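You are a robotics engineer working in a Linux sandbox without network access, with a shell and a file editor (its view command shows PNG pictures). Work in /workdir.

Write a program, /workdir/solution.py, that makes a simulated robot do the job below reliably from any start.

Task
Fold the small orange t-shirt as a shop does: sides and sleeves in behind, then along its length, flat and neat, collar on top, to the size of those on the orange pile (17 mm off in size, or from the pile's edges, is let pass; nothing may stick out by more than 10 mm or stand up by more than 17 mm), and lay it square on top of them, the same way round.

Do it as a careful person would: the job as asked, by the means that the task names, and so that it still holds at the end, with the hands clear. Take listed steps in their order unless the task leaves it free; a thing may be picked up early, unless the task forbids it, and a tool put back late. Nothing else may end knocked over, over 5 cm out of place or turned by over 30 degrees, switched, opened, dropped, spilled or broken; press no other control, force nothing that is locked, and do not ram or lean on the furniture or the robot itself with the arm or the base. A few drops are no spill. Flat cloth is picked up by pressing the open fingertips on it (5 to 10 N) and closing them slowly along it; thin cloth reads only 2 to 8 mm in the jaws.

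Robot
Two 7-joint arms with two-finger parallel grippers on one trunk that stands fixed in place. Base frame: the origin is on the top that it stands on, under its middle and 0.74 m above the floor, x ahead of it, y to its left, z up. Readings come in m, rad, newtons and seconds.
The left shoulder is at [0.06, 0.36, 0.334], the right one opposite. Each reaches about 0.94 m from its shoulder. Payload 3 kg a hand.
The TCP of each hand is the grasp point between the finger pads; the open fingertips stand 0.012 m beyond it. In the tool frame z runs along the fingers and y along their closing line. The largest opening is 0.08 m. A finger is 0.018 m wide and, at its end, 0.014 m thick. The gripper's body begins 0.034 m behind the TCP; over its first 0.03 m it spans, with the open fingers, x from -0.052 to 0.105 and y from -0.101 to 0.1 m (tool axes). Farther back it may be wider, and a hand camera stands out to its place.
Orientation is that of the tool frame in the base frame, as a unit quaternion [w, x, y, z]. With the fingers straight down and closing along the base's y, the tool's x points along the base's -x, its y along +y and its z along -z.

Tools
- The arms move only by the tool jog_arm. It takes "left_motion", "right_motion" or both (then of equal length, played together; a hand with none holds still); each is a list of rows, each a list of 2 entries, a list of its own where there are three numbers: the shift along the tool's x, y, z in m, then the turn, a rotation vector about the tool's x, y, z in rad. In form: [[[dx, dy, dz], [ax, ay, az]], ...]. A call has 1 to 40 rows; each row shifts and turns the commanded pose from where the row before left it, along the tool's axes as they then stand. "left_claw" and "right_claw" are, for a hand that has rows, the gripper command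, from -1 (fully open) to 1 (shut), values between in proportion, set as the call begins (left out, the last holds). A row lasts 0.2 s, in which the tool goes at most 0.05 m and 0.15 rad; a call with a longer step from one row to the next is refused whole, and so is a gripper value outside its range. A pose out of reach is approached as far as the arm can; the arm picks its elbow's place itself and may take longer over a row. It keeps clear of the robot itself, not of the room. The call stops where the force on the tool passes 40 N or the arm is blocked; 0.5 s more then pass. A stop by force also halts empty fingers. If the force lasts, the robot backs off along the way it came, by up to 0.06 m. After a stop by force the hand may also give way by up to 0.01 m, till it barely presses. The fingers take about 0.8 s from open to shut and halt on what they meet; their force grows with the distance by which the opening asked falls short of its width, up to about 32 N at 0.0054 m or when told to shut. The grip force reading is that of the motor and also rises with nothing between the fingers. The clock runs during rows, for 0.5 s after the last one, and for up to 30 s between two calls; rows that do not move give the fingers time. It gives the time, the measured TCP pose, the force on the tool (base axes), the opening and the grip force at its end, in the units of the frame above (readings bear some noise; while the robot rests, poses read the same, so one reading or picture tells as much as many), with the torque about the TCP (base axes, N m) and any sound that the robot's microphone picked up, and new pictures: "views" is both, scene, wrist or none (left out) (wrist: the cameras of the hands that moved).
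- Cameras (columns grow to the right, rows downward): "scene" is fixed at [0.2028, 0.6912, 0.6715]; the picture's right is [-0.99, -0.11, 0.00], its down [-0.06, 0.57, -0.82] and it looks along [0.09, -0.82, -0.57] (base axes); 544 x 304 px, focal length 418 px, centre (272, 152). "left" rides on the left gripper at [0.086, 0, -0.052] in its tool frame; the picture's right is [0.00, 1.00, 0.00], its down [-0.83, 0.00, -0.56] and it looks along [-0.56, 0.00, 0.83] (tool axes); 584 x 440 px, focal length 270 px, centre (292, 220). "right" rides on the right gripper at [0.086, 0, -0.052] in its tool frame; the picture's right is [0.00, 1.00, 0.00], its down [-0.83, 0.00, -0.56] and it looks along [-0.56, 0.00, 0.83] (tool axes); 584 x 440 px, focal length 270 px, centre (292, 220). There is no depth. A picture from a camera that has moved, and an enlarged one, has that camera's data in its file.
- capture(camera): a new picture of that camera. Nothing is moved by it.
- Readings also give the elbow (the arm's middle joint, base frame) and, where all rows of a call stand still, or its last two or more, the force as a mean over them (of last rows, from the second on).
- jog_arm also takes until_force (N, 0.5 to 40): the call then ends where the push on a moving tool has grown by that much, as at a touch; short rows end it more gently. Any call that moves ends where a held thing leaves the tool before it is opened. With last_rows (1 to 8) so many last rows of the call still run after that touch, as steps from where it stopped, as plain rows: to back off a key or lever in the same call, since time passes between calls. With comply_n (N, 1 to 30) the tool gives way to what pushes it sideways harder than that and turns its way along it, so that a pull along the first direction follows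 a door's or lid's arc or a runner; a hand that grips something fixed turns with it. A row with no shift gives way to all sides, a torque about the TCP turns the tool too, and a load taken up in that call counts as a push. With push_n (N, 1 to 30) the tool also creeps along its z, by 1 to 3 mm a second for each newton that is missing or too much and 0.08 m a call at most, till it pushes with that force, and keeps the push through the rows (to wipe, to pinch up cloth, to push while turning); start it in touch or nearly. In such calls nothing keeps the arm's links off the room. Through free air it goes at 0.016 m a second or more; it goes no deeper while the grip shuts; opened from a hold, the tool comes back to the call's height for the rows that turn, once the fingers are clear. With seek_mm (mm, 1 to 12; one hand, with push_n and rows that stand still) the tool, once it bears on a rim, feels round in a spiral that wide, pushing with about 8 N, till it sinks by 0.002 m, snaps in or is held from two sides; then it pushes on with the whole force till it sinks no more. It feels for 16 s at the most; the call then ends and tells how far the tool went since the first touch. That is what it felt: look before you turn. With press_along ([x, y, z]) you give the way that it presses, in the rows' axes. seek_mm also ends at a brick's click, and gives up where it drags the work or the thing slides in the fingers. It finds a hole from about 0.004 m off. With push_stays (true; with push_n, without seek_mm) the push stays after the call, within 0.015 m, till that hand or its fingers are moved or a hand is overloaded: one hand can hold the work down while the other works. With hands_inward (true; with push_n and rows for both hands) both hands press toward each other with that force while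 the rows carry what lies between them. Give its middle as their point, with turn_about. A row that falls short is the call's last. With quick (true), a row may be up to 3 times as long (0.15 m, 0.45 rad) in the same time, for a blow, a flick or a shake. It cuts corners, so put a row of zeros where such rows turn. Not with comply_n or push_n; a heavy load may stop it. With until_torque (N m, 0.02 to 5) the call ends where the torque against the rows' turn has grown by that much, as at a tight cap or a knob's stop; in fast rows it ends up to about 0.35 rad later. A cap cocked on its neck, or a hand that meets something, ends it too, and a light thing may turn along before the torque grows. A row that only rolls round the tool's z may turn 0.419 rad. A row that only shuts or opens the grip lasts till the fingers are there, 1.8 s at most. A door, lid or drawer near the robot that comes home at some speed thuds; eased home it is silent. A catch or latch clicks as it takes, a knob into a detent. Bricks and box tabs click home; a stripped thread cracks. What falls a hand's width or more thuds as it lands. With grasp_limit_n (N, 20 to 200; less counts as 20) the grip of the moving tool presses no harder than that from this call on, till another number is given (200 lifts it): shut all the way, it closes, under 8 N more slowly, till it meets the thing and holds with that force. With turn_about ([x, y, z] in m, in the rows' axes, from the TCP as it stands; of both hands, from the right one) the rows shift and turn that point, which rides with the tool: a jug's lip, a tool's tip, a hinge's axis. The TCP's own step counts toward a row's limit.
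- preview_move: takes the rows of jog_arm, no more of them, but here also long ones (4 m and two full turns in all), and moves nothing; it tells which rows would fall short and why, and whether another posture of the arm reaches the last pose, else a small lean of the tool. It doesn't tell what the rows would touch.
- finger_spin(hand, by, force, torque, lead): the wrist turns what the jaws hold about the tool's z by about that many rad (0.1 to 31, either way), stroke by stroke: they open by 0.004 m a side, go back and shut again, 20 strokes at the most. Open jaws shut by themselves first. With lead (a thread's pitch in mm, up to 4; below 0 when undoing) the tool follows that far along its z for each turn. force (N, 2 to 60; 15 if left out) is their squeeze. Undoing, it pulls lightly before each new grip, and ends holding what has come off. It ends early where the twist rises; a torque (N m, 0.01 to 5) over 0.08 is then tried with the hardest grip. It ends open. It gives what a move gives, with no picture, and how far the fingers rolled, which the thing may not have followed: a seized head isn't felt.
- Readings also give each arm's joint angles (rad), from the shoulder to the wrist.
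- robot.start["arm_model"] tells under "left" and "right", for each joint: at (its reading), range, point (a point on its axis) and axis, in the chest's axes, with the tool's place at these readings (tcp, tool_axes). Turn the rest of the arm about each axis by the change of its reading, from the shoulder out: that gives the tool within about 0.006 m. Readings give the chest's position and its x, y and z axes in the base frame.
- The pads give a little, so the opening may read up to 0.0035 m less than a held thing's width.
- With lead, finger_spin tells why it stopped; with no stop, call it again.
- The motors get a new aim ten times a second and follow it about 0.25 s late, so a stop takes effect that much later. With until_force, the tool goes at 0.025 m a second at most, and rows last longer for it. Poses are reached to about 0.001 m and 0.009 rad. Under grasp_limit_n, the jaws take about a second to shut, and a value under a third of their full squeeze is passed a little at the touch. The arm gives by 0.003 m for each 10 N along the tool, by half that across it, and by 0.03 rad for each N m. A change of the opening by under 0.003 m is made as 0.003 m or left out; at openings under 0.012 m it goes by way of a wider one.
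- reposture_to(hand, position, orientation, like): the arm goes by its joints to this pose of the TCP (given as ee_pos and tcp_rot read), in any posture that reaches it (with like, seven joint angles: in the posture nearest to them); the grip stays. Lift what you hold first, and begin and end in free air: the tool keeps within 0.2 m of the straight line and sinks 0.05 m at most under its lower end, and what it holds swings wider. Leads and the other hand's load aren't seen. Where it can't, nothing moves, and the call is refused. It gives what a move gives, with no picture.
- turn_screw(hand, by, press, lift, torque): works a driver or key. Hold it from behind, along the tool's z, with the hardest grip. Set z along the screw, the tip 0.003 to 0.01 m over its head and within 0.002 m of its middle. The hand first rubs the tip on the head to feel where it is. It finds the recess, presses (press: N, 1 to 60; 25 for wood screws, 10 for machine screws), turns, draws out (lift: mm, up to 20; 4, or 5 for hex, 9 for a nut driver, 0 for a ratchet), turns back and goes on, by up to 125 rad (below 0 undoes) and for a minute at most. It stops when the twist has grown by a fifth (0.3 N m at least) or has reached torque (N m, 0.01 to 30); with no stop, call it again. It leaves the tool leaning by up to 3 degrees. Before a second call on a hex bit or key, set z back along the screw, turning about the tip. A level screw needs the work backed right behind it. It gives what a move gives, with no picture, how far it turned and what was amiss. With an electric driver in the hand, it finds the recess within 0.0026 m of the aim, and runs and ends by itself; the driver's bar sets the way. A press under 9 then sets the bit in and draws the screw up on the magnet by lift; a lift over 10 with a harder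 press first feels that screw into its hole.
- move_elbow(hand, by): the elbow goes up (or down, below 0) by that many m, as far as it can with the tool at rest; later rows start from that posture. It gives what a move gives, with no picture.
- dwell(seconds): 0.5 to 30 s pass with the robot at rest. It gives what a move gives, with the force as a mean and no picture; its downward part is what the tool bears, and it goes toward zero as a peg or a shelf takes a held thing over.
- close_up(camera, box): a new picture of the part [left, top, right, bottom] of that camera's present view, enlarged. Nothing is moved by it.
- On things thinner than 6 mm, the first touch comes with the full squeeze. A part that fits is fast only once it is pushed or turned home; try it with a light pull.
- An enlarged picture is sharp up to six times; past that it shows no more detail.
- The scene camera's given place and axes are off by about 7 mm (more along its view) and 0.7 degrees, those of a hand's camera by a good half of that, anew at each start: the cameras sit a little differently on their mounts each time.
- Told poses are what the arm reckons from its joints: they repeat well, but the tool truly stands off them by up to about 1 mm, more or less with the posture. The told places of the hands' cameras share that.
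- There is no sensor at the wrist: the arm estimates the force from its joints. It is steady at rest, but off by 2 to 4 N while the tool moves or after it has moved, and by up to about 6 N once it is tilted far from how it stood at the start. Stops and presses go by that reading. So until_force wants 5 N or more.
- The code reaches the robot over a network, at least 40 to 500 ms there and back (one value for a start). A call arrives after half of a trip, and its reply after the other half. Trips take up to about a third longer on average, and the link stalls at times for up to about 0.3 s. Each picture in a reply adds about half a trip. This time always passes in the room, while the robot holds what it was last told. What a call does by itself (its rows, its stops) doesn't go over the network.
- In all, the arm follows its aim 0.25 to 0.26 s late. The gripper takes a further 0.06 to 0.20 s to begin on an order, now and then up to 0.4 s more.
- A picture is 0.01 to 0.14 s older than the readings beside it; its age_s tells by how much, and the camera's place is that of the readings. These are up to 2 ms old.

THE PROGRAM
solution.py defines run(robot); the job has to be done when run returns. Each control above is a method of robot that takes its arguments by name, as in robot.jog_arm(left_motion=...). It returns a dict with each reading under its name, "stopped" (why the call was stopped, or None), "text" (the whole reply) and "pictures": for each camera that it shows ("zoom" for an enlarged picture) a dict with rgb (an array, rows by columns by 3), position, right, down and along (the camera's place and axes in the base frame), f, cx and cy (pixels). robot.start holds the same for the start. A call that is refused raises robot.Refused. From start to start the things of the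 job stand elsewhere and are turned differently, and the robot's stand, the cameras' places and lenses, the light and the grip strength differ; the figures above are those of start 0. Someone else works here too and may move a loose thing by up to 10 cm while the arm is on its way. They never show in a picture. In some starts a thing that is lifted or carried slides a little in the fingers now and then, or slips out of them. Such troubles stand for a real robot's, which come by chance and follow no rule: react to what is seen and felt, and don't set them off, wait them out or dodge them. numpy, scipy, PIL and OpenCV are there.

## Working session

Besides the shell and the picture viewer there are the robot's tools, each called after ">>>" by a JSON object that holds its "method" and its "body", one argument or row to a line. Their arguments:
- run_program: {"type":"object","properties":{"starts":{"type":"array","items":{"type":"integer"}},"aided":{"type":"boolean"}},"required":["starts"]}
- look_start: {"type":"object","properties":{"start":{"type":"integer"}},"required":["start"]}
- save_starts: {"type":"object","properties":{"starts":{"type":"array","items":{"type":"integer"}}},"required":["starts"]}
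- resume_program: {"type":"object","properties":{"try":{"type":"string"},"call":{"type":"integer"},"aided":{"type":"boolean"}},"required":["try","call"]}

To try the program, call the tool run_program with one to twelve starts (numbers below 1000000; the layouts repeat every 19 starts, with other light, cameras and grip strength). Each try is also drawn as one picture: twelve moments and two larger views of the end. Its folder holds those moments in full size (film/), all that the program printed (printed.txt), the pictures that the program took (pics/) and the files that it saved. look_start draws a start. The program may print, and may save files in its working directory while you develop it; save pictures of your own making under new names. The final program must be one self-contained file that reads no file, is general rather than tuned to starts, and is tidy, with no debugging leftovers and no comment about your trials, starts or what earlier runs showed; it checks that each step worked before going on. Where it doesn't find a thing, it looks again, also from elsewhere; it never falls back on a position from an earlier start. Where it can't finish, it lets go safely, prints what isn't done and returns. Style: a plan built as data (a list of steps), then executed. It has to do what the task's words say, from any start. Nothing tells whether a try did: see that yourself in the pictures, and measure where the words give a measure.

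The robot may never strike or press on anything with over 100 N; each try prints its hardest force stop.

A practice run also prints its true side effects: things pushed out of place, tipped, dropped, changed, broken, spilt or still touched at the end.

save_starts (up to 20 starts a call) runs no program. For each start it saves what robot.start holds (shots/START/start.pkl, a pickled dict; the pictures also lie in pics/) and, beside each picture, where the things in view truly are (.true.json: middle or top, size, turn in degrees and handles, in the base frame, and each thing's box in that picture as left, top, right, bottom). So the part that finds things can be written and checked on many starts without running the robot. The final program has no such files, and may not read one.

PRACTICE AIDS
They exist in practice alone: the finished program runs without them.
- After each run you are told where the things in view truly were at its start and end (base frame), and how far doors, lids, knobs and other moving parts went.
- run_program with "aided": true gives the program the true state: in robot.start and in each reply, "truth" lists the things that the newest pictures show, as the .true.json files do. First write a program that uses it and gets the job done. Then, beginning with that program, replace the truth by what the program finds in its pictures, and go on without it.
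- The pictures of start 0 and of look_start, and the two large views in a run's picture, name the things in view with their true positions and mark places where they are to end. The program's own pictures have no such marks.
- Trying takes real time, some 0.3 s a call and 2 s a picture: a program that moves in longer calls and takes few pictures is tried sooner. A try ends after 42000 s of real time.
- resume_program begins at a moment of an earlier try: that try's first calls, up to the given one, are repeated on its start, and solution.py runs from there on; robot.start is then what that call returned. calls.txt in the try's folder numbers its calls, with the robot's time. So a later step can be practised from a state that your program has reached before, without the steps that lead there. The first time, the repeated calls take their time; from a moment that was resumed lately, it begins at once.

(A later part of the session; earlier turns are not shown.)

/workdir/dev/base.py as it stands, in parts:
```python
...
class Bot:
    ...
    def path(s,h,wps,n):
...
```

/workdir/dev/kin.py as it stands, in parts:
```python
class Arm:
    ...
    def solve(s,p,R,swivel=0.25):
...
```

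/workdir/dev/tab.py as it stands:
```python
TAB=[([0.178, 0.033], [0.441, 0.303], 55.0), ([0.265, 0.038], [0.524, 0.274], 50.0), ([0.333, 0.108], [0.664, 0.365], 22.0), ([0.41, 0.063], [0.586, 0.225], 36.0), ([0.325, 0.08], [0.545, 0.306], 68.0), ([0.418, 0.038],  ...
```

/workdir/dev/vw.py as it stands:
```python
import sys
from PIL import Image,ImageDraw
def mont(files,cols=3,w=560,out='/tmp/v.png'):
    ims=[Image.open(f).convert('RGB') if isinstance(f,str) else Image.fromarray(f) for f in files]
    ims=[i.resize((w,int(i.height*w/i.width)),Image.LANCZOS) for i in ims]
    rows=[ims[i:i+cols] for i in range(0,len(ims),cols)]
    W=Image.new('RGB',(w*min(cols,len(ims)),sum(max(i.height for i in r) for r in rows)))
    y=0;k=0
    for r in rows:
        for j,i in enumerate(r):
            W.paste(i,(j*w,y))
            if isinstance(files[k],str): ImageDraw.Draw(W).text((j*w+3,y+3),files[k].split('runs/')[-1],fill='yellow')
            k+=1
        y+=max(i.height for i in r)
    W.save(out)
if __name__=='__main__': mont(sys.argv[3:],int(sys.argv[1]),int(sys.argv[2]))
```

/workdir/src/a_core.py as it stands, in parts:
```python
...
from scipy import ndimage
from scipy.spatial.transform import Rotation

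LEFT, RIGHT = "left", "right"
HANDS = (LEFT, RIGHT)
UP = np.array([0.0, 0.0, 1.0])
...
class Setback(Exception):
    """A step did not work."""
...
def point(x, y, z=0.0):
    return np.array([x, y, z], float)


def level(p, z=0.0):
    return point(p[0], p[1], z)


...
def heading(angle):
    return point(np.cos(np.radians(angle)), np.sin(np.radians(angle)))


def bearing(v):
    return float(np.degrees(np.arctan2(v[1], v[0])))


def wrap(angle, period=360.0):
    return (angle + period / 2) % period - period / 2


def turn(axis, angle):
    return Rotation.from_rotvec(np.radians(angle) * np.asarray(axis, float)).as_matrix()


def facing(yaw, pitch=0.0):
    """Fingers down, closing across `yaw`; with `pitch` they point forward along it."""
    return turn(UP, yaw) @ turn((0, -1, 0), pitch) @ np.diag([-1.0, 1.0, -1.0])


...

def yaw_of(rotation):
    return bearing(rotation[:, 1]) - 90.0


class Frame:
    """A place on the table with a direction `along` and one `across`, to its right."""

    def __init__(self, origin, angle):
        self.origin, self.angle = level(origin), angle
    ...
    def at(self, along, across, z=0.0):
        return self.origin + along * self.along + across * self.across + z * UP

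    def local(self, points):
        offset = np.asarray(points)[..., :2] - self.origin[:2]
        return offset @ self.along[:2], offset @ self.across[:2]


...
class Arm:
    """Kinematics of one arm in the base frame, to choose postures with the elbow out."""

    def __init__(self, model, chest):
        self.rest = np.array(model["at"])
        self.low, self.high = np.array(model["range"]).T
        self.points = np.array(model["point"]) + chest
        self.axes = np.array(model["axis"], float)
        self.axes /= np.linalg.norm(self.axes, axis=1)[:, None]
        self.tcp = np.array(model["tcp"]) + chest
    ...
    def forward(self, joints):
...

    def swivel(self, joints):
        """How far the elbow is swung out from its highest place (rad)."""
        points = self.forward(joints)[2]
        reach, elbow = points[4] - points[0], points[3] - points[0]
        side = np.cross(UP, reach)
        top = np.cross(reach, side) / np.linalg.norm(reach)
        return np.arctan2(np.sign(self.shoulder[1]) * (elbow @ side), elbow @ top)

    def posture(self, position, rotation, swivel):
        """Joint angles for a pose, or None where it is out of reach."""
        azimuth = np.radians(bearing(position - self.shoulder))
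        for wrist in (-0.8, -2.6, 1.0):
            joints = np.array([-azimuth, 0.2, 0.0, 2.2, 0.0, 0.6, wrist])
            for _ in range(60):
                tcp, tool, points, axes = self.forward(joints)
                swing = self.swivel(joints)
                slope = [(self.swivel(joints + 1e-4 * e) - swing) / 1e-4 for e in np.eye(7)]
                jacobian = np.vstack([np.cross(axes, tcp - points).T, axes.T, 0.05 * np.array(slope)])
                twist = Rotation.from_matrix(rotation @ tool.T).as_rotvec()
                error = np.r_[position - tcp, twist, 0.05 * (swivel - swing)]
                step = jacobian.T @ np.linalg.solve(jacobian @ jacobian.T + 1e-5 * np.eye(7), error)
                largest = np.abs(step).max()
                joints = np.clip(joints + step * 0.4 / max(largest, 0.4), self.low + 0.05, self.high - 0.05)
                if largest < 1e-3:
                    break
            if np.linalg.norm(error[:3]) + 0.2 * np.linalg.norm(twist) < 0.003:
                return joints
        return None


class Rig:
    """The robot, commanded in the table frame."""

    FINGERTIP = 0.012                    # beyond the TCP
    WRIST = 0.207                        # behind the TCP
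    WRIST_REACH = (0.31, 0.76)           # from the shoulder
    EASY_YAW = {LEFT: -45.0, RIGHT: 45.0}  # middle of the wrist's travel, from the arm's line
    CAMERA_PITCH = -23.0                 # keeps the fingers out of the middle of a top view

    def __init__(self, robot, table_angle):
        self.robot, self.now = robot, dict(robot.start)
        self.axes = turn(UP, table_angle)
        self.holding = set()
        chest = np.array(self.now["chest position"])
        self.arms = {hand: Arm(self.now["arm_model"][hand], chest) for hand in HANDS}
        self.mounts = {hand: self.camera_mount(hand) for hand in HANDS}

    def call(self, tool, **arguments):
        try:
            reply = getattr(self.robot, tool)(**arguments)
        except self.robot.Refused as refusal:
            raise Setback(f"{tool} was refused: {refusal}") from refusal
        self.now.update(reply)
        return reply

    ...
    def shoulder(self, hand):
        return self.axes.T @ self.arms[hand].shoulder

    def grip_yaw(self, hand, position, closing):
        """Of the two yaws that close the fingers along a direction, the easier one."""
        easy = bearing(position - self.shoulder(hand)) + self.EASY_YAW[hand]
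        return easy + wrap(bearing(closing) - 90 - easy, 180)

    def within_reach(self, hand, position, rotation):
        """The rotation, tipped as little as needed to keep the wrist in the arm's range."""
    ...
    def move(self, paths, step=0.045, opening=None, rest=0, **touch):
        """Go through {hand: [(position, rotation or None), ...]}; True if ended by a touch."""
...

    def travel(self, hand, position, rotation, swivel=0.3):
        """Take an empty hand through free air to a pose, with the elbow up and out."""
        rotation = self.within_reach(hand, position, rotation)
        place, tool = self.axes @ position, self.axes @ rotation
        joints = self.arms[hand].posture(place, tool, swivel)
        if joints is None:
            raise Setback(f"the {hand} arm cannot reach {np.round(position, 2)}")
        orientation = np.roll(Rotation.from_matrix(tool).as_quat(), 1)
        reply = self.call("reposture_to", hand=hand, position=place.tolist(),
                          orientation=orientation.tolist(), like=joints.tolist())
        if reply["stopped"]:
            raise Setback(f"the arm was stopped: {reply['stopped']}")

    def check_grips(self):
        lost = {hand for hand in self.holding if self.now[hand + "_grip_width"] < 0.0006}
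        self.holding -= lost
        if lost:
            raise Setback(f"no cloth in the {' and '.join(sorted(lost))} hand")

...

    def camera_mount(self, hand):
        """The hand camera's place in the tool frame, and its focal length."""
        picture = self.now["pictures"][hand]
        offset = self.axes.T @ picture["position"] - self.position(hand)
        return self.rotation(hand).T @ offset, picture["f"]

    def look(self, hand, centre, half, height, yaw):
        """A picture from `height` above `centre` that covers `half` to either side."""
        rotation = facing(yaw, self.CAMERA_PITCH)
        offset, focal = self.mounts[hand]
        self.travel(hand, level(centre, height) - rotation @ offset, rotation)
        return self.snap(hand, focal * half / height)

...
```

```bash
cd /workdir; cat runs/021_start2/log.txt
```

```text
apex-15,0.3 t=7 ('r', array([ 0.17, -0.05,  0.15]), array([-0.001,  0.   ,  0.001]), 'ang 0', 'sw -0.01', array([-0.4, -3.3, -0.3])) []
apex-15,0.3 t=8 ('r', array([0.18, 0.  , 0.12]), array([ 0.   ,  0.001, -0.   ]), 'ang 0', 'sw -0.04', array([ 0. , -3. , -1.1])) []
apex-15,0.3 t=10 ('r', array([0.19, 0.03, 0.12]), array([ 0.001, -0.001,  0.   ]), 'ang 0', 'sw -0.04', array([ 0.4, -1.8, -2.2])) []
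apex-15,0.3 t=11 ('r', array([0.2 , 0.06, 0.12]), array([-0.001, -0.   ,  0.   ]), 'ang 0', 'sw -0.04', array([ 0.1, -1.9, -2.8])) []
apex-15,0.3 t=12 ('r', array([0.21, 0.09, 0.12]), array([-0.007, -0.02 , -0.   ]), 'ang 0', 'sw -0.04', array([ 0.7, -1.3, -1.9])) ['right hand out of reach, approached as far as the arm can: row 1 (row 1: the arm would meet the other arm; short by 0.021 m and 0.0 rad)']
back t=14 ('r', array([ 0.17, -0.1 ,  0.15]), array([-0., -0., -0.]), 'ang 0', 'sw 0.00', array([ 1.3, -0.4, -2.1])) []
apex-15,0.7 t=18 ('r', array([ 0.17, -0.05,  0.15]), array([-0.   ,  0.   , -0.002]), 'ang 1', 'sw -0.10', array([-1.5, -1.1, -0.8])) []
apex-15,0.7 t=20 ('r', array([0.18, 0.  , 0.12]), array([-0.,  0.,  0.]), 'ang 0', 'sw -0.22', array([-0.3, -1.2,  0.6])) []
apex-15,0.7 t=21 ('r', array([0.19, 0.03, 0.12]), array([ 0., -0.,  0.]), 'ang 0', 'sw -0.27', array([-0.4, -3.1, -2.1])) []
apex-15,0.7 t=22 ('r', array([0.2 , 0.06, 0.12]), array([-0.001, -0.001,  0.   ]), 'ang 0', 'sw -0.29', array([-0.4, -0.3, -1.1])) []
apex-15,0.7 t=23 ('r', array([0.21, 0.09, 0.12]), array([-0.007, -0.023,  0.   ]), 'ang 0', 'sw -0.30', array([ 1.6, -3.2,  0.3])) ["right hand out of reach, approached as far as the arm can: row 1 (row 1: the arm would meet the robot's body; short by 0.024 m and 0.0 rad)"]
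back t=25 ('r', array([ 0.17, -0.1 ,  0.15]), array([-0.001,  0.001, -0.   ]), 'ang 0', 'sw 0.01', array([ 1.5, -2. , -1.9])) []
apex20,0.5 t=30 ('r', array([ 0.17, -0.05,  0.15]), array([-0.001,  0.002,  0.001]), 'ang 0', 'sw -0.05', array([-0.3, -0.8, -1.5])) []
apex20,0.5 t=31 ('r', array([0.18, 0.  , 0.12]), array([ 0.001, -0.001, -0.   ]), 'ang 0', 'sw -0.16', array([ 0. , -1.6, -1.1])) []
apex20,0.5 t=32 ('r', array([0.19, 0.03, 0.12]), array([-0., -0.,  0.]), 'ang 0', 'sw -0.18', array([ 1. , -2.6, -1.4])) []
apex20,0.5 t=34 ('r', array([0.2 , 0.06, 0.12]), array([0., 0., 0.]), 'ang 0', 'sw -0.20', array([ 0.2, -3.2, -2.6])) []
apex20,0.5 t=35 ('r', array([0.21, 0.09, 0.12]), array([-0.007, -0.021, -0.   ]), 'ang 1', 'sw -0.21', array([ 0.3, -2.6,  0.2])) ['right hand out of reach, approached as far as the arm can: row 1 (row 1: the arm would meet the other arm; short by 0.022 m and 0.0 rad)']
back t=37 ('r', array([ 0.17, -0.1 ,  0.15]), array([ 0.   , -0.001,  0.   ]), 'ang 0', 'sw 0.01', array([-0.5, -1.7, -0.7])) []
hem25 t=46 ('l', array([ 0.41 , -0.185,  0.1  ]), array([ 0.001, -0.   ,  0.001]), 'ang 1', 'sw 0.29', array([-2. , -0.9, -0.6])) ('r', array([ 0.41 , -0.295,  0.1  ]), array([-0., -0.,  0.]), 'ang 0', 'sw 0.34', array([ 1.1, -2.3, -0.1])) []
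   t=48 ('l', array([ 0.25 , -0.185,  0.15 ]), array([-0.001, -0.   , -0.   ]), 'ang 0', 'sw 0.03', array([-0.4, -1.6,  1.3])) ('r', array([ 0.25 , -0.295,  0.15 ]), array([-0.   ,  0.001, -0.002]), 'ang 0', 'sw 0.12', array([-0.5, -4.6, -2.6])) []
   t=50 ('l', array([ 0.12 , -0.185,  0.1  ]), array([ 0.001,  0.   , -0.001]), 'ang 0', 'sw -0.19', array([-0.4, -2.4, -0.3])) ('r', array([ 0.12 , -0.295,  0.1  ]), array([-0.   , -0.001,  0.001]), 'ang 0', 'sw -0.04', array([ 0.4, -2. , -2.5])) []
   !! the arm was stopped: stopped in row 2 (left hand): the arm was blocked (arm near the robot's body); the commanded pose is now the measured one
   t=51 ('l', array([ 0.08 , -0.185,  0.08 ]), array([0.026, 0.   , 0.013]), 'ang 0', 'sw -0.20', array([-0.4, -1.7, -2.4])) ('r', array([ 0.08 , -0.295,  0.08 ]), array([0.026, 0.   , 0.014]), 'ang 0', 'sw -0.03', array([ 1.4, -2.3, -0.6])) ["stopped in row 2 (left hand): the arm was blocked (arm near the robot's body); the commanded pose is now the measured one"]
   !! the arm was stopped: stopped in row 2 (left hand): the arm was blocked (arm near the robot's body); the commanded pose is now the measured one
   t=53 ('l', array([ 0.05 , -0.185,  0.08 ]), array([0.038, 0.   , 0.009]), 'ang 0', 'sw -0.25', array([ 0.7, -1.3,  1.3])) ('r', array([ 0.05 , -0.295,  0.08 ]), array([0.038, 0.   , 0.009]), 'ang 3', 'sw -0.05', array([ 0.5, -2.8, -2.5])) ["stopped in row 2 (left hand): the arm was blocked (arm near the robot's body); the commanded pose is now the measured one"]
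  back t=57 ('l', array([ 0.25 , -0.135,  0.2  ]), array([-0., -0., -0.]), 'ang 12', 'sw 0.70', array([-1.1, -1.4,  0.2])) ('r', array([ 0.25 , -0.395,  0.2  ]), array([-0.   ,  0.001,  0.   ]), 'ang 0', 'sw 0.05', array([-0.2, -3.2,  0.1])) []
hem15 t=66 ('l', array([ 0.41, -0.18,  0.1 ]), array([0.001, 0.001, 0.   ]), 'ang 0', 'sw 0.68', array([-1. ,  0.1,  0.3])) ('r', array([ 0.41, -0.3 ,  0.1 ]), array([ 0.001, -0.   ,  0.   ]), 'ang 0', 'sw 0.33', array([ 0.6, -3.2, -1. ])) []
   t=68 ('l', array([ 0.25, -0.18,  0.15]), array([ 0.001,  0.001, -0.   ]), 'ang 0', 'sw 0.62', array([-0.1,  0.1,  1.7])) ('r', array([ 0.25, -0.3 ,  0.15]), array([ 0.001,  0.001, -0.   ]), 'ang 0', 'sw 0.10', array([-0.6, -1.8, -1.9])) []
   t=70 ('l', array([ 0.12, -0.18,  0.1 ]), array([-0.001, -0.   ,  0.001]), 'ang 0', 'sw 0.67', array([ 0.4, -0.4,  1.5])) ('r', array([ 0.12, -0.3 ,  0.1 ]), array([-0.001, -0.   ,  0.001]), 'ang 0', 'sw -0.07', array([ 0.3, -0.5, -1.2])) []
   t=72 ('l', array([ 0.08, -0.18,  0.08]), array([-0.001,  0.   , -0.   ]), 'ang 1', 'sw 1.41', array([ 0.5, -1.4,  0.7])) ('r', array([ 0.08, -0.3 ,  0.08]), array([ 0.002,  0.   , -0.001]), 'ang 3', 'sw -0.04', array([ 1.6, -3.5, -2.5])) []
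   t=74 ('l', array([ 0.05, -0.18,  0.08]), array([ 0.015, -0.   ,  0.   ]), 'ang 0', 'sw 1.71', array([ 3. , -3. , -0.1])) ('r', array([ 0.05, -0.3 ,  0.08]), array([-0.001, -0.   ,  0.   ]), 'ang 12', 'sw -0.09', array([-0.1, -2.2,  0.1])) ['left hand out of reach, approached as far as the arm can: row 2 (row 2: joint 1, 2 at its end (1 is at the shoulder); short by 0.015 m and 0.0 rad)']
   !! the left hand did not get to its place
  back t=76 ('l', array([ 0.25, -0.13,  0.2 ]), array([-0.034, -0.008, -0.023]), 'ang 2', 'sw 1.43', array([ 0.7, -1.3,  1.5])) ('r', array([ 0.25, -0.4 ,  0.2 ]), array([-0.033,  0.015, -0.021]), 'ang 2', 'sw -0.01', array([ 1.8, -1.5, -2.4])) ["left hand out of reach, approached as far as the arm can: row 5 (row 5: the arm would meet the robot's body; short by 0.004 m and 0.0 rad)"]
hem8 t=84 ('l', array([ 0.41 , -0.175,  0.1  ]), array([-0.   ,  0.001,  0.   ]), 'ang 0', 'sw -0.10', array([2.1, 0.9, 0.5])) ('r', array([ 0.41 , -0.305,  0.1  ]), array([0.002, 0.   , 0.   ]), 'ang 0', 'sw 0.32', array([-1. , -1.2, -1.9])) []
   t=86 ('l', array([ 0.25 , -0.175,  0.15 ]), array([-0.   , -0.   ,  0.001]), 'ang 0', 'sw 0.12', array([ 0.5, -0.2,  1.1])) ('r', array([ 0.25 , -0.305,  0.15 ]), array([-0.001,  0.001, -0.001]), 'ang 0', 'sw 0.08', array([-0.1, -1.2, -0.9])) []
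   !! the left hand did not get to its place
   t=88 ('l', array([ 0.12 , -0.175,  0.1  ]), array([0.045, 0.001, 0.018]), 'ang 0', 'sw -0.02', array([ 1. , -0.8, -1.3])) ('r', array([ 0.12 , -0.305,  0.1  ]), array([0.033, 0.001, 0.013]), 'ang 0', 'sw -0.04', array([-1.4, -1.5, -1.8])) ['left hand out of reach, approached as far as the arm can: row 3 (row 3: the arm would meet the other arm; short by 0.013 m and 0.0 rad)']
   !! the left hand did not get to its place
   t=90 ('l', array([ 0.08 , -0.175,  0.08 ]), array([0.077, 0.   , 0.035]), 'ang 0', 'sw -0.03', array([ 2. , -2.3, -0.7])) ('r', array([ 0.08 , -0.305,  0.08 ]), array([ 0.048, -0.   ,  0.022]), 'ang 2', 'sw -0.05', array([ 1.1, -1. , -2.5])) ['left hand out of reach, approached as far as the arm can: row 1 (row 1: the arm would meet the other arm; short by 0.023 m and 0.0 rad)']
   !! the left hand did not get to its place
   t=91 ('l', array([ 0.05 , -0.175,  0.08 ]), array([0.089, 0.001, 0.028]), 'ang 0', 'sw -0.05', array([ 0.2, -1.2, -0.4])) ('r', array([ 0.05 , -0.305,  0.08 ]), array([0.051, 0.001, 0.015]), 'ang 6', 'sw -0.07', array([-0.8, -2.1, -2.9])) ['left hand out of reach, approached as far as the arm can: row 1 (row 1: the arm would meet the other arm; short by 0.019 m and 0.0 rad)']
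  back t=94 ('l', array([ 0.25 , -0.125,  0.2  ]), array([ 0.   ,  0.001, -0.   ]), 'ang 0', 'sw 0.35', array([ 0.8, -2.1,  0.2])) ('r', array([ 0.25 , -0.405,  0.2  ]), array([-0.   ,  0.   , -0.001]), 'ang 0', 'sw 0.00', array([-0.3, -1.7, -2.2])) []
lay t=107 ('l', array([ 0.411, -0.263,  0.42 ]), array([ 0.001,  0.001, -0.   ]), 'ang 0', 'sw -0.38', array([ 0.5, -1.4, -0.7])) ('r', array([ 0.134, -0.178,  0.52 ]), array([-0.001, -0.001,  0.   ]), 'ang 0', 'sw 0.42', array([ 1.3, -1.9, -1.2])) []
lay t=110 ('l', array([ 0.335, -0.511,  0.38 ]), array([0.002, 0.001, 0.002]), 'ang 3', 'sw 0.62', array([ 0.7, -0.7, -0.4])) ('r', array([ 0.058, -0.427,  0.48 ]), array([ 0.002,  0.001, -0.001]), 'ang 0', 'sw 1.13', array([ 0.6, -1.5,  0.2])) []
lay t=112 ('l', array([ 0.37 , -0.397,  0.33 ]), array([-0.001, -0.002,  0.001]), 'ang 0', 'sw 0.40', array([ 1.4, -2.2,  1.5])) ('r', array([ 0.093, -0.312,  0.43 ]), array([-0.002, -0.001,  0.   ]), 'ang 0', 'sw 0.81', array([ 1.4, -2.4, -1.1])) []
lay t=114 ('l', array([ 0.426, -0.215,  0.2  ]), array([-0.,  0., -0.]), 'ang 0', 'sw -0.21', array([ 0.2, -0.4, -1.2])) ('r', array([ 0.148, -0.13 ,  0.3  ]), array([ 0.001, -0.   , -0.001]), 'ang 0', 'sw 0.31', array([-1.4, -2.6, -2.4])) []
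lay t=116 ('l', array([ 0.476, -0.052,  0.08 ]), array([-0., -0.,  0.]), 'ang 0', 'sw -0.01', array([-0.3, -1.1, -0.2])) ('r', array([0.198, 0.032, 0.18 ]), array([ 0.   , -0.   ,  0.001]), 'ang 0', 'sw -0.09', array([ 0.5, -1.2, -1.5])) []
```

```bash
cd /workdir/src; python3 - <<'E'
s=open('a_core.py').read()
a=s.index('    def swivel(self, joints):'); b=s.index('class Rig:')
s=s[:a]+'''    def posture(self, position, rotation):
        """Joint angles for a pose with the upper arm untwisted, or None where it is out of reach."""
        azimuth = np.radians(bearing(position - self.shoulder))
        free = [0, 1, 3, 4, 5, 6]
        for wrist in (-0.8, -2.6, 1.0):
            joints = np.array([-azimuth, 0.2, 0.0, 2.2, 0.0, 0.6, wrist])
            for _ in range(60):
                tcp, tool, points, axes = self.forward(joints)
                error = np.r_[position - tcp, Rotation.from_matrix(rotation @ tool.T).as_rotvec()]
                if np.abs(error).max() < 5e-4:
                    return joints
                jacobian = np.vstack([np.cross(axes, tcp - points).T, axes.T])[:, free]
                step = jacobian.T @ np.linalg.solve(jacobian @ jacobian.T + 1e-5 * np.eye(6), error)
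                joints[free] += step * 0.4 / max(np.abs(step).max(), 0.4)
                joints = np.clip(joints, self.low + 0.04, self.high - 0.04)
        return None


'''+s[b:]
s=s.replace('to choose postures with the elbow out.','to choose postures with the elbow up.')
a=s.index('    def travel(self'); b=s.index('    def check_grips')
s=s[:a]+'''    def travel(self, hand, position, rotation):
        """Take an empty hand through free air to a pose, with the elbow up if there is a way."""
        rotation = self.within_reach(hand, position, rotation)
        place, tool = self.axes @ position, self.axes @ rotation
        joints = self.arms[hand].posture(place, tool)
        orientation = np.roll(Rotation.from_matrix(tool).as_quat(), 1)
        like = {} if joints is None else {"like": joints.tolist()}
        try:
            reply = self.call("reposture_to", hand=hand, position=place.tolist(),
                              orientation=orientation.tolist(), **like)
        except Setback:
            self.move({hand: [(position, rotation)]})
            return
        if reply["stopped"]:
            raise Setback(f"the arm was stopped: {reply['stopped']}")

'''+s[b:]
a=s.index('    def camera_mount')
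s=s[:a]+'''    def look(self, hand, centre, half, height, yaw, slant=0.0):
        """A picture of `half` to either side of `centre`, from `height` and `slant` off the vertical."""
        rotation = facing(yaw, self.CAMERA_PITCH + slant)
        camera = level(centre, height) - height * np.tan(np.radians(slant)) * heading(yaw)
        self.travel(hand, camera - rotation @ self.CAMERA, rotation)
        wide = min(270 * half / height, 292)
        high = min(0.85 * wide, 168)
        box = [int(292 - wide), int(168 - high), int(292 + wide), int(168 + high)]
        return Picture(self.call("close_up", camera=hand, box=box)["pictures"]["zoom"], self.axes)
'''
s=s.replace("        self.mounts = {hand: self.camera_mount(hand) for hand in HANDS}\n","")
s=s.replace("    CAMERA_PITCH = -23.0 ","    CAMERA = point(0.086, 0.0, -0.052)   # in the tool frame\n    CAMERA_PITCH = -23.0 ")
s=s.replace('''    def grip_yaw(self, hand, position, closing):
        """Of the two yaws that close the fingers along a direction, the easier one."""
        easy = bearing(position - self.shoulder(hand)) + self.EASY_YAW[hand]
        return easy + wrap(bearing(closing) - 90 - easy, 180)

''','')
s=s.replace("    EASY_YAW = {LEFT: -45.0, RIGHT: 45.0}  # middle of the wrist's travel, from the arm's line\n","")
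s=s.replace('''def yaw_of(rotation):
    return bearing(rotation[:, 1]) - 90.0
''','''def yaw_of(rotation):
    return bearing(rotation[:, 1]) - 90.0


def closing_yaw(direction, near):
    """Of the two yaws that close the fingers along a direction, the one next to `near`."""
    return near + wrap(bearing(direction) - 90 - near, 180)
''')
open('a_core.py','w').write(s)
E
cat > b_vision.py <<'E'


# ---------------------------------------------------------------- seeing

GRID = 0.002                 # of the top views
PILE_TOP = 0.046

Pile = namedtuple("Pile", "frame length width")          # frame: its middle, toward the collars
Edge = namedtuple("Edge", "offset slope wobble")         # a straight side in a frame


def disc(radius):
    size = 2 * int(round(radius / GRID)) + 1
    return cv2.getStructuringElement(cv2.MORPH_ELLIPSE, (size, size))


def opened(mask, radius):
    return cv2.morphologyEx(mask.astype(np.uint8), cv2.MORPH_OPEN, disc(radius)) > 0


def closed(mask, radius):
    return cv2.morphologyEx(mask.astype(np.uint8), cv2.MORPH_CLOSE, disc(radius),
                            borderType=cv2.BORDER_CONSTANT, borderValue=0) > 0


def patches(mask, least_area):
    """The connected parts of a mask, the largest first."""
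    labels, _ = ndimage.label(mask)
    areas = np.bincount(labels.ravel())[1:] * GRID ** 2
    return [labels == index + 1 for index in np.argsort(-areas) if areas[index] >= least_area]


class Picture:
    """A camera picture with its camera's place in the table frame."""

    def __init__(self, data, axes):
        self.rgb, self.focal, self.centre = data["rgb"], data["f"], np.array([data["cx"], data["cy"]])
        self.position = axes.T @ np.array(data["position"])
        self.basis = axes.T @ np.array([data["right"], data["down"], data["along"]]).T

    def pixels(self, points):
        seen = (points - self.position) @ self.basis
        return self.centre + self.focal * seen[..., :2] / np.maximum(seen[..., 2:], 1e-3)


class TopView:
    """A picture redrawn to scale on a level plane, with its colours sorted."""

    def __init__(self, picture, z):
        x, y = np.meshgrid(np.arange(-0.15, 1.0, GRID), np.arange(-0.65, 0.2, GRID), indexing="ij")
        self.picture, self.z = picture, z
        self.points = np.stack([x, y, np.full_like(x, z)], -1)
        pixels = (picture.pixels(self.points) - 0.5).astype(np.float32)
        smooth = cv2.GaussianBlur(picture.rgb, (0, 0), 0.7)
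        self.rgb = cv2.remap(smooth, pixels[..., 0], pixels[..., 1], cv2.INTER_LINEAR)
        self.seen = np.all((pixels >= 0) & (pixels <= np.array(picture.rgb.shape[1::-1]) - 1), -1)
        red, green, blue = np.moveaxis(self.rgb.astype(np.float32) + 3, -1, 0)
        self.blueness = (blue - red) / (blue + red)
        self.orange = self.seen & ((red - green) / (red + green) > 0.19) & (self.blueness < -0.34)
        self.lightness = green + blue

    def cloth(self):
        """Orange cloth with its print, without specks."""
        return opened(ndimage.binary_fill_holes(self.orange), 0.004)

    def hidden_by(self, pile):
        """Where the pile appears in this view."""
        camera, mask = self.picture.position, np.zeros(self.seen.shape, np.uint8)
        corners = np.array([pile.frame.at(a * (pile.length / 2 + 0.012), b * (pile.width / 2 + 0.012), z)
                            for a in (-1, 1) for b in (-1, 1) for z in (0.006, PILE_TOP)])
        shown = camera + (corners - camera) * (self.z - camera[2]) / (corners[:, 2:] - camera[2])
        cells = ((shown - self.points[0, 0])[:, 1::-1] / GRID).astype(np.int32)
        return cv2.fillConvexPoly(mask, cv2.convexHull(cells), 1) > 0


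class Shape:
    """The outline of the shirt in a top view."""

    def __init__(self, view, mask):
        self.view, self.mask = view, mask
        self.points = view.points[mask][:, :2]
        self.middle = level(self.points.mean(0))

    def tip(self, direction, allowed=None):
        """The outermost point toward a direction, and the way that the cloth points there."""
        points = self.points if allowed is None else self.points[allowed]
        reach = points @ direction[:2]
        tip = points[reach > reach.max() - 0.003].mean(0)
        around = self.points[np.linalg.norm(self.points - tip, axis=1) < 0.05]
        return level(tip), heading(bearing(tip - around.mean(0)))

    def edge(self, frame, side, low, high):
        """The left (-1) or right (1) side between two distances along a frame."""
        along, across = frame.local(self.points)
        stations = np.arange(low, high, 0.005)
        slices = [across[np.abs(along - station) < 0.0025] for station in stations]
        if min(len(part) for part in slices) == 0:
            raise Setback("the shirt does not lie where it should")
        outermost = np.array([side * (side * part).max() for part in slices])
        slope, offset = theilslopes(outermost, stations, method="joint")[:2]
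        return Edge(offset, slope, np.abs(outermost - offset - slope * stations).max())

    def ends(self, frame, half_width):
        """Where the cloth begins and ends along a frame, within a band around its axis."""
        along, across = frame.local(self.points)
        slices = [along[np.abs(across - station) < 0.0025]
                  for station in np.arange(-half_width, half_width, 0.005)]
        if min(len(part) for part in slices) == 0:
            raise Setback("the shirt does not lie where it should")
        return (np.percentile([part.min() for part in slices], 35),
                np.percentile([part.max() for part in slices], 85))


def find_mat(picture):
    """The turn of the mat in the table frame, and y of the table's open edge beside it."""
    view = TopView(picture, 0.0)
    lit = view.seen & (view.lightness > 30)
    blue = lit & (view.blueness > np.percentile(view.blueness[lit], 96) - 0.14)
    parts = patches(opened(blue, 0.008), 0.01)
    if not parts:
        raise Setback("the mat is not in view")
    points = view.points[np.any(parts, 0)][:, :2]
    angle = cv2.minAreaRect(points.astype(np.float32))[2]
    middle, rim = points[:, 0].mean(), points[:, 1].min()
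    band = np.abs(view.points[:, 0, 0] - middle) < 0.1
    beyond = (view.points[0, :, 1] < rim - 0.012) & (view.points[0, :, 1] > rim - 0.08)
    profile = np.median(view.blueness[band][:, beyond], 0)
    drop = ndimage.gaussian_filter1d(profile, 1.5, order=1)
    return wrap(angle, 90), float(view.points[0, beyond, 1][np.argmax(drop)])


def find_pile(picture):
    """The folded shirts: an orange rectangle with white print near its fold, or None."""
    view = TopView(picture, PILE_TOP)
    cloth = ndimage.binary_fill_holes(closed(view.orange, 0.006))
    best, most = None, 0.002
    for core in patches(opened(cloth, 0.045), 0.02):
        mask = opened(cloth & (cv2.dilate(core.astype(np.uint8), disc(0.022)) > 0), 0.012)
        points = view.points[mask][:, :2]
        centre, size, angle = cv2.minAreaRect(points.astype(np.float32))
        white = mask & ~view.orange & (view.lightness > 1.6 * np.median(view.lightness[mask]))
        area = white.sum() * GRID ** 2
        if area > most and len(points) * GRID ** 2 > 0.82 * size[0] * size[1]:
            frame = Frame(centre, angle if size[0] > size[1] else angle + 90)
            if frame.local(view.points[white])[0].mean() > 0:
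                frame = Frame(centre, frame.angle + 180)
            best, most = Pile(frame, max(size), min(size)), area
    return best


def find_shirt(picture, pile, near=None, z=0.006):
    """The loose shirt: the largest cloth beside the pile, or the one next to a place."""
    view = TopView(picture, z)
    cloth = view.cloth()
    if pile is not None:
        cloth &= ~view.hidden_by(pile)
    shapes = [Shape(view, part & cloth) for part in patches(closed(cloth, 0.018), 0.005)]
    shapes = [shape for shape in shapes if shape.middle[0] < 0.6 or pile is None]
    if not shapes:
        raise Setback("the shirt is not in view")
    if near is None:
        return shapes[0]
    return min(shapes, key=lambda shape: np.linalg.norm(shape.points - near[:2], axis=1).min())
E
sed -i 's/^from scipy.spatial.transform import Rotation/from scipy.spatial.transform import Rotation\nfrom scipy.stats import theilslopes/' a_core.py
cat > /workdir/dev/tvis.py <<'E'
import sys,glob,pickle,time; sys.path.insert(0,'/workdir/dev')
from vw import mont
from tab import TAB
exec(open('/workdir/src/a_core.py').read()+open('/workdir/src/b_vision.py').read())
np.set_printoptions(precision=3,suppress=True)
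AX=turn(UP,45); ims=[]
fs=sorted(glob.glob('/workdir/runs/005_start*/a.pkl')+glob.glob('/workdir/runs/010_start*/a.pkl'),key=lambda f:int(f.split('start')[1].split('/')[0]))+sorted(glob.glob('/workdir/runs/01[78]_start*/[abc].pkl'))
for f in fs:
    k=int(f.split('start')[1].split('/')[0]); t=time.time()
    p=Picture(pickle.load(open(f,'rb'))['pic'],AX)
    try: m=np.array(find_mat(p))
    except Setback as e: m=e
    pile=find_pile(p); B=AX.T@level(TAB[k][1])
    print(f[14:],m,pile and (pile.frame.origin-B,round(wrap(pile.frame.angle-TAB[k][2]-45),1),np.array(pile[1:])),'%.2f'%(time.time()-t))
    s=find_shirt(p,pile); o=s.view.rgb.copy(); o[s.mask&~ndimage.binary_erosion(s.mask)]=(0,255,0); ims.append(np.rot90(o).copy())
mont(ims[:20],5,400)
E
python3 /workdir/dev/tvis.py
```

```text
005_start0/a.pkl [ 0.358 -0.358] (array([-0.005, -0.011,  0.   ]), 1.7, array([0.225, 0.187])) 0.10
005_start1/a.pkl [-0.317 -0.35 ] (array([-0.012, -0.005,  0.   ]), -0.2, array([0.226, 0.193])) 0.09
005_start2/a.pkl [-0.455 -0.454] None 0.07
005_start3/a.pkl [ 0.    -0.506] (array([-0.005, -0.009,  0.   ]), 1.0, array([0.229, 0.191])) 0.08
005_start5/a.pkl [ 0.    -0.496] None 0.08
005_start6/a.pkl [ 0.    -0.452] (array([-0.   , -0.005,  0.   ]), 1.5, array([0.229, 0.189])) 0.08
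005_start7/a.pkl [ 0.    -0.344] None 0.08
005_start8/a.pkl [ 0.    -0.404] (array([-0.007, -0.006,  0.   ]), 1.4, array([0.227, 0.187])) 0.09
005_start9/a.pkl [ 0.    -0.448] None 0.08
005_start10/a.pkl [ 0.  -0.5] (array([-0.015, -0.005,  0.   ]), 1.9, array([0.228, 0.192])) 0.08
005_start11/a.pkl [ 0.    -0.398] None 0.07
005_start12/a.pkl [ 0.   -0.35] None 0.07
010_start13/a.pkl [ 0.    -0.452] (array([-0.002,  0.005,  0.   ]), 1.2, array([0.204, 0.185])) 0.08
010_start14/a.pkl [ 0.    -0.346] None 0.07
010_start15/a.pkl [ 0.431 -0.346] None 0.07
010_start16/a.pkl [-0.288 -0.52 ] (array([-0.015,  0.011,  0.   ]), 1.0, array([0.208, 0.188])) 0.09
010_start17/a.pkl [-0.352 -0.456] (array([-0.011, -0.004,  0.   ]), 0.0, array([0.206, 0.191])) 0.08
010_start18/a.pkl [-0.674 -0.4  ] (array([ 0.001, -0.008,  0.   ]), 0.3, array([0.227, 0.186])) 0.08
017_start0/a.pkl [ 0.    -0.358] (array([-0.   , -0.012,  0.   ]), 1.8, array([0.225, 0.187])) 0.08
017_start12/a.pkl [ 0.   -0.35] (array([ 0.   , -0.007,  0.   ]), 0.7, array([0.223, 0.185])) 0.08
017_start13/a.pkl [ 0.    -0.452] (array([0.001, 0.007, 0.   ]), 2.0, array([0.206, 0.184])) 0.08
017_start18/a.pkl [-0.603 -0.398] (array([ 0.003, -0.007,  0.   ]), 0.3, array([0.224, 0.184])) 0.08
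017_start6/a.pkl [ 0.    -0.452] (array([ 0.001, -0.003,  0.   ]), 2.0, array([0.23 , 0.187])) 0.08
017_start8/a.pkl [ 0.    -0.404] (array([-0.004, -0.005,  0.   ]), 1.4, array([0.226, 0.186])) 0.08
018_start12/a.pkl [ 0.   -0.35] (array([ 0.   , -0.007,  0.   ]), 0.7, array([0.223, 0.185])) 0.08
018_start12/b.pkl [ 0.   -0.35] None 0.07
018_start12/c.pkl [ 0.347 -0.35 ] (array([-0.   , -0.008,  0.   ]), 1.3, array([0.222, 0.186])) 0.08
018_start13/a.pkl [ 0.    -0.452] (array([0.001, 0.007, 0.   ]), 2.0, array([0.206, 0.184])) 0.08
018_start13/b.pkl [ 0.    -0.452] (array([ 0.117, -0.001,  0.   ]), -0.6, array([0.207, 0.185])) 0.09
018_start13/c.pkl [ 0.    -0.452] (array([ 0.006, -0.001,  0.   ]), 4.1, array([0.206, 0.184])) 0.08
018_start18/a.pkl [-0.603 -0.398] (array([ 0.003, -0.007,  0.   ]), 0.3, array([0.224, 0.184])) 0.08
018_start18/b.pkl [-0.603 -0.398] (array([0.119, 0.016, 0.   ]), 1.0, array([0.225, 0.185])) 0.07
018_start18/c.pkl [-0.69  -0.398] (array([ 0.005, -0.006,  0.   ]), 1.3, array([0.225, 0.184])) 0.07
```

View /tmp/v.png

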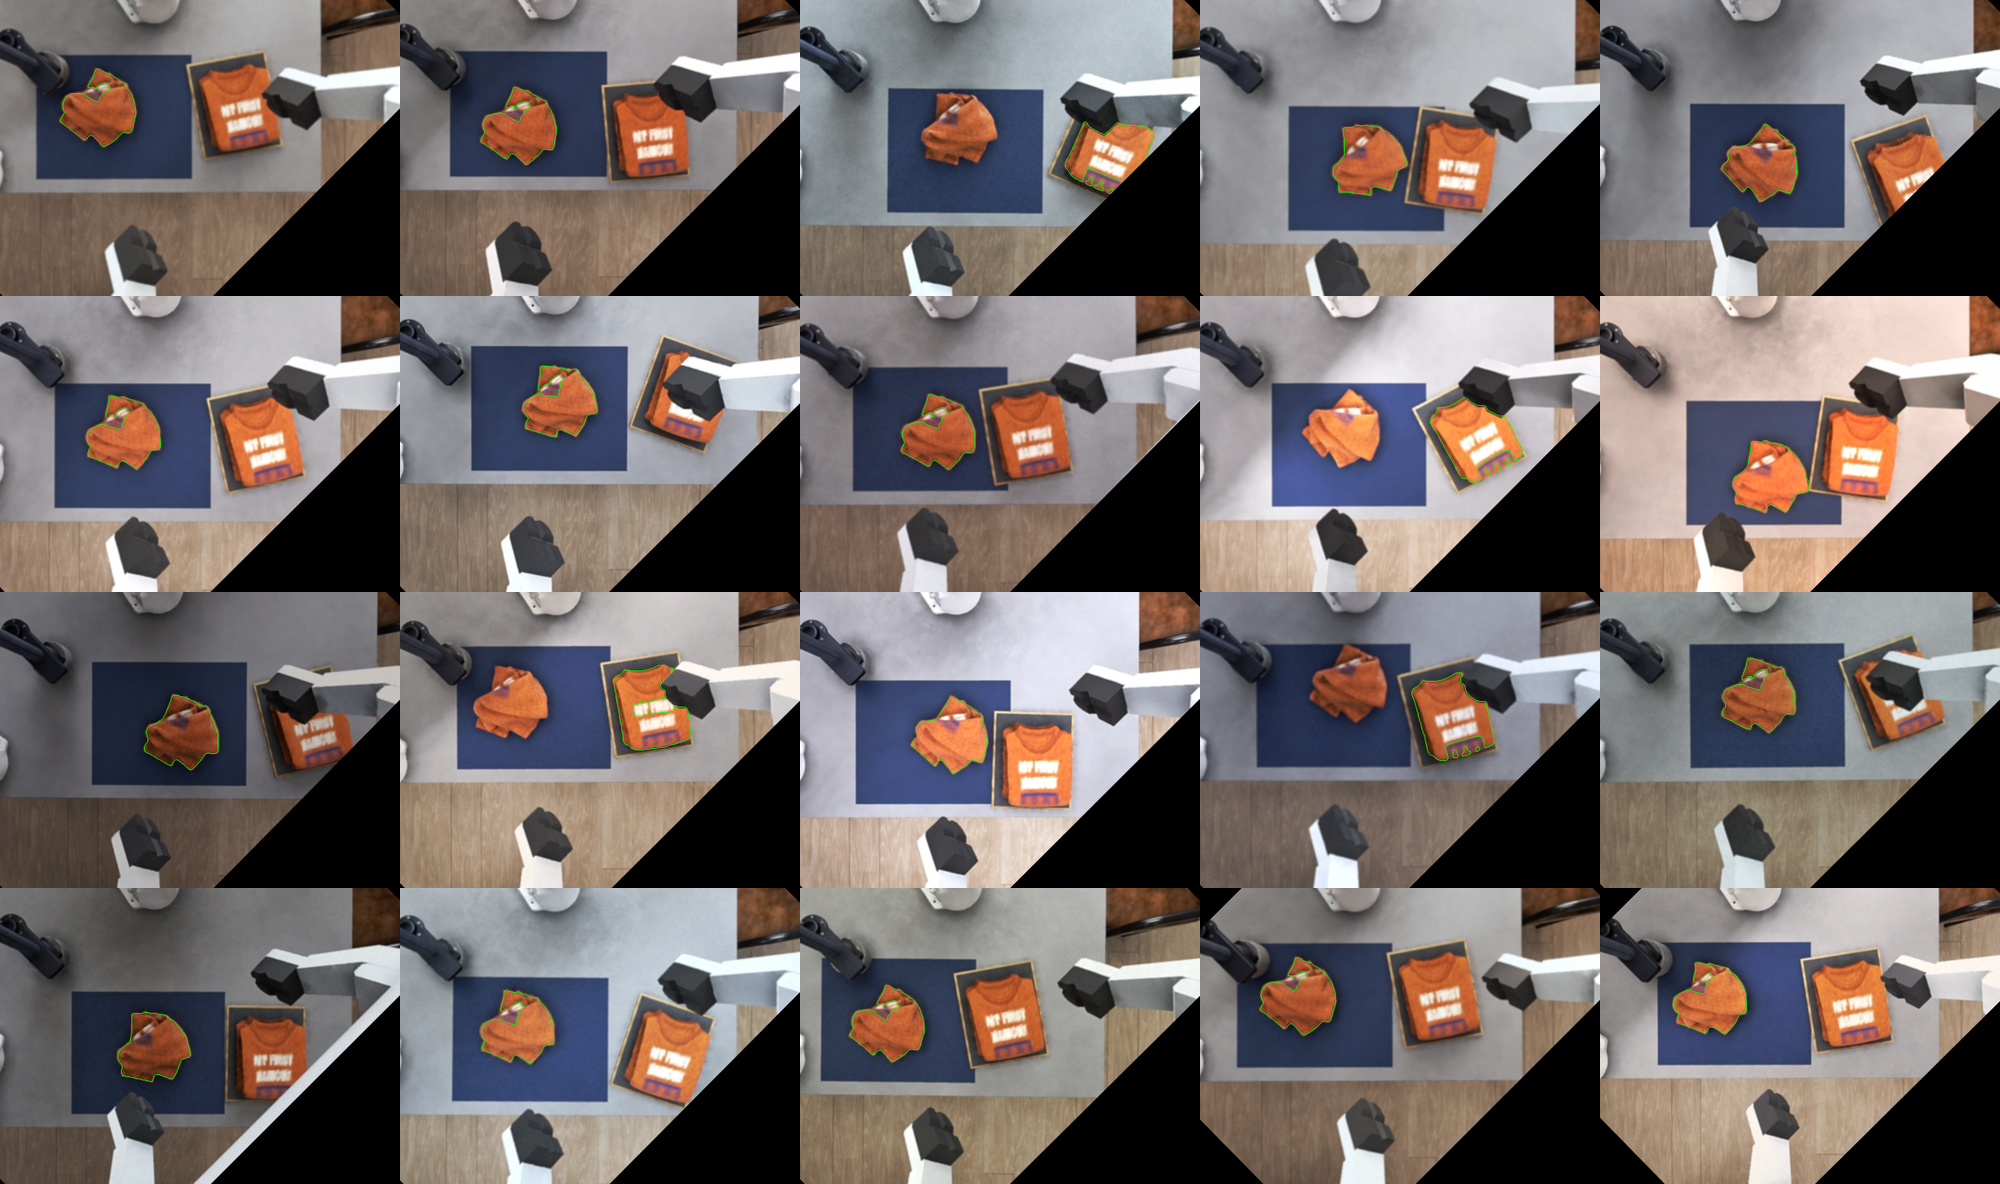

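```bash
cd /workdir; python3 - <<'E'
import sys,glob,json,pickle; sys.path.insert(0,'dev')
for k in range(19):
    S=set()
    for f in glob.glob(f'shots/{k}/pics/*.true.json'):
        t=json.load(open(f)); t=t['things'] if isinstance(t,dict) else t
        for x in t:
            if 'size' in x: S.add((x['name'][:11],tuple(x['centre']),tuple(x['size']),x['yaw']))
    for f in glob.glob(f'runs/*_start{k}/*.pkl'):
        try: t=pickle.load(open(f,'rb'))['truth']
        except Exception: continue
        if f.startswith('runs/018') or f.startswith('runs/017') and not f.endswith('a.pkl'): continue
        t=t['things'] if isinstance(t,dict) else t
        for x in t or []:
            if 'size' in x: S.add((x['name'][:11],tuple(x['centre']),tuple(x['size']),x['yaw']))
    print(k,sorted(S))
E
```

```text
0 [('folded oran', (0.432, 0.303, 0.016), (0.189, 0.229, 0.021), 54.0), ('folded oran', (0.448, 0.304, 0.037), (0.189, 0.229, 0.021), 57.0), ('shirt board', (0.441, 0.303, 0.003), (0.23, 0.28, 0.006), 55.0)]
1 [('folded oran', (0.517, 0.276, 0.016), (0.189, 0.229, 0.021), 49.0), ('folded oran', (0.531, 0.274, 0.037), (0.189, 0.229, 0.021), 51.0), ('shirt board', (0.524, 0.274, 0.003), (0.23, 0.28, 0.006), 50.0)]
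2 [('folded oran', (0.661, 0.365, 0.016), (0.189, 0.229, 0.021), 20.0), ('folded oran', (0.67, 0.362, 0.037), (0.189, 0.229, 0.021), 23.0), ('shirt board', (0.664, 0.365, 0.003), (0.23, 0.28, 0.006), 22.0)]
3 [('folded oran', (0.588, 0.234, 0.016), (0.189, 0.229, 0.021), 35.0), ('folded oran', (0.593, 0.224, 0.037), (0.189, 0.229, 0.021), 37.0), ('shirt board', (0.586, 0.225, 0.003), (0.23, 0.28, 0.006), 36.0)]
4 [('folded oran', (0.541, 0.309, 0.016), (0.189, 0.229, 0.021), 67.0), ('folded oran', (0.551, 0.309, 0.037), (0.189, 0.229, 0.021), 69.0), ('shirt board', (0.545, 0.306, 0.003), (0.23, 0.28, 0.006), 68.0)]
5 [('folded oran', (0.719, 0.302, 0.016), (0.189, 0.229, 0.021), 63.0), ('folded oran', (0.722, 0.303, 0.016), (0.189, 0.229, 0.021), 63.0), ('folded oran', (0.731, 0.302, 0.037), (0.189, 0.229, 0.021), 65.0), ('folded oran', (0.734, 0.303, 0.037), (0.189, 0.229, 0.021), 66.0), ('shirt board', (0.725, 0.3, 0.003), (0.23, 0.28, 0.006), 64.0), ('shirt board', (0.727, 0.301, 0.003), (0.23, 0.28, 0.006), 64.0)]
6 [('folded oran', (0.548, 0.266, 0.016), (0.189, 0.229, 0.021), 56.0), ('folded oran', (0.564, 0.268, 0.037), (0.189, 0.229, 0.021), 59.0), ('shirt board', (0.557, 0.267, 0.003), (0.23, 0.28, 0.006), 57.0)]
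7 [('folded oran', (0.529, 0.41, 0.016), (0.189, 0.229, 0.021), 24.0), ('folded oran', (0.537, 0.405, 0.037), (0.189, 0.229, 0.021), 27.0), ('shirt board', (0.53, 0.407, 0.003), (0.23, 0.28, 0.006), 26.0)]
8 [('folded oran', (0.48, 0.226, 0.016), (0.189, 0.229, 0.021), 53.0), ('folded oran', (0.496, 0.227, 0.037), (0.189, 0.229, 0.021), 55.0), ('shirt board', (0.489, 0.226, 0.003), (0.23, 0.28, 0.006), 54.0)]
9 [('folded oran', (0.582, 0.311, 0.016), (0.189, 0.229, 0.021), 71.0), ('folded oran', (0.589, 0.31, 0.037), (0.189, 0.229, 0.021), 74.0), ('shirt board', (0.583, 0.307, 0.003), (0.23, 0.28, 0.006), 73.0)]
10 [('folded oran', (0.589, 0.258, 0.016), (0.189, 0.229, 0.021), 35.0), ('folded oran', (0.593, 0.248, 0.037), (0.189, 0.229, 0.021), 38.0), ('shirt board', (0.586, 0.249, 0.003), (0.23, 0.28, 0.006), 36.0)]
11 [('folded oran', (0.618, 0.384, 0.016), (0.189, 0.229, 0.021), 57.0), ('folded oran', (0.634, 0.386, 0.037), (0.189, 0.229, 0.021), 60.0), ('shirt board', (0.627, 0.384, 0.003), (0.23, 0.28, 0.006), 59.0)]
12 [('folded oran', (0.471, 0.309, 0.016), (0.189, 0.229, 0.021), 52.0), ('folded oran', (0.488, 0.31, 0.037), (0.189, 0.229, 0.021), 55.0), ('shirt board', (0.481, 0.309, 0.003), (0.23, 0.28, 0.006), 54.0)]
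13 [('folded oran', (0.563, 0.171, 0.016), (0.189, 0.229, 0.021), 42.0), ('folded oran', (0.572, 0.166, 0.037), (0.189, 0.229, 0.021), 45.0), ('shirt board', (0.565, 0.166, 0.003), (0.23, 0.28, 0.006), 43.0)]
14 [('folded oran', (0.494, 0.288, 0.016), (0.189, 0.229, 0.021), 58.0), ('folded oran', (0.51, 0.29, 0.037), (0.189, 0.229, 0.021), 60.0), ('shirt board', (0.503, 0.289, 0.003), (0.23, 0.28, 0.006), 59.0)]
15 [('folded oran', (0.549, 0.423, 0.016), (0.189, 0.229, 0.021), 63.0), ('folded oran', (0.561, 0.423, 0.037), (0.189, 0.229, 0.021), 66.0), ('shirt board', (0.554, 0.421, 0.003), (0.23, 0.28, 0.006), 65.0)]
16 [('folded oran', (0.635, 0.245, 0.016), (0.189, 0.229, 0.021), 43.0), ('folded oran', (0.645, 0.24, 0.037), (0.189, 0.229, 0.021), 45.0), ('shirt board', (0.638, 0.24, 0.003), (0.23, 0.28, 0.006), 44.0)]
17 [('folded oran', (0.616, 0.251, 0.016), (0.189, 0.229, 0.021), 25.0), ('folded oran', (0.623, 0.245, 0.037), (0.189, 0.229, 0.021), 28.0), ('shirt board', (0.617, 0.247, 0.003), (0.23, 0.28, 0.006), 27.0)]
18 [('folded oran', (0.422, 0.192, 0.037), (0.189, 0.229, 0.021), 57.0), ('shirt board', (0.415, 0.191, 0.003), (0.23, 0.28, 0.006), 56.0)]
```

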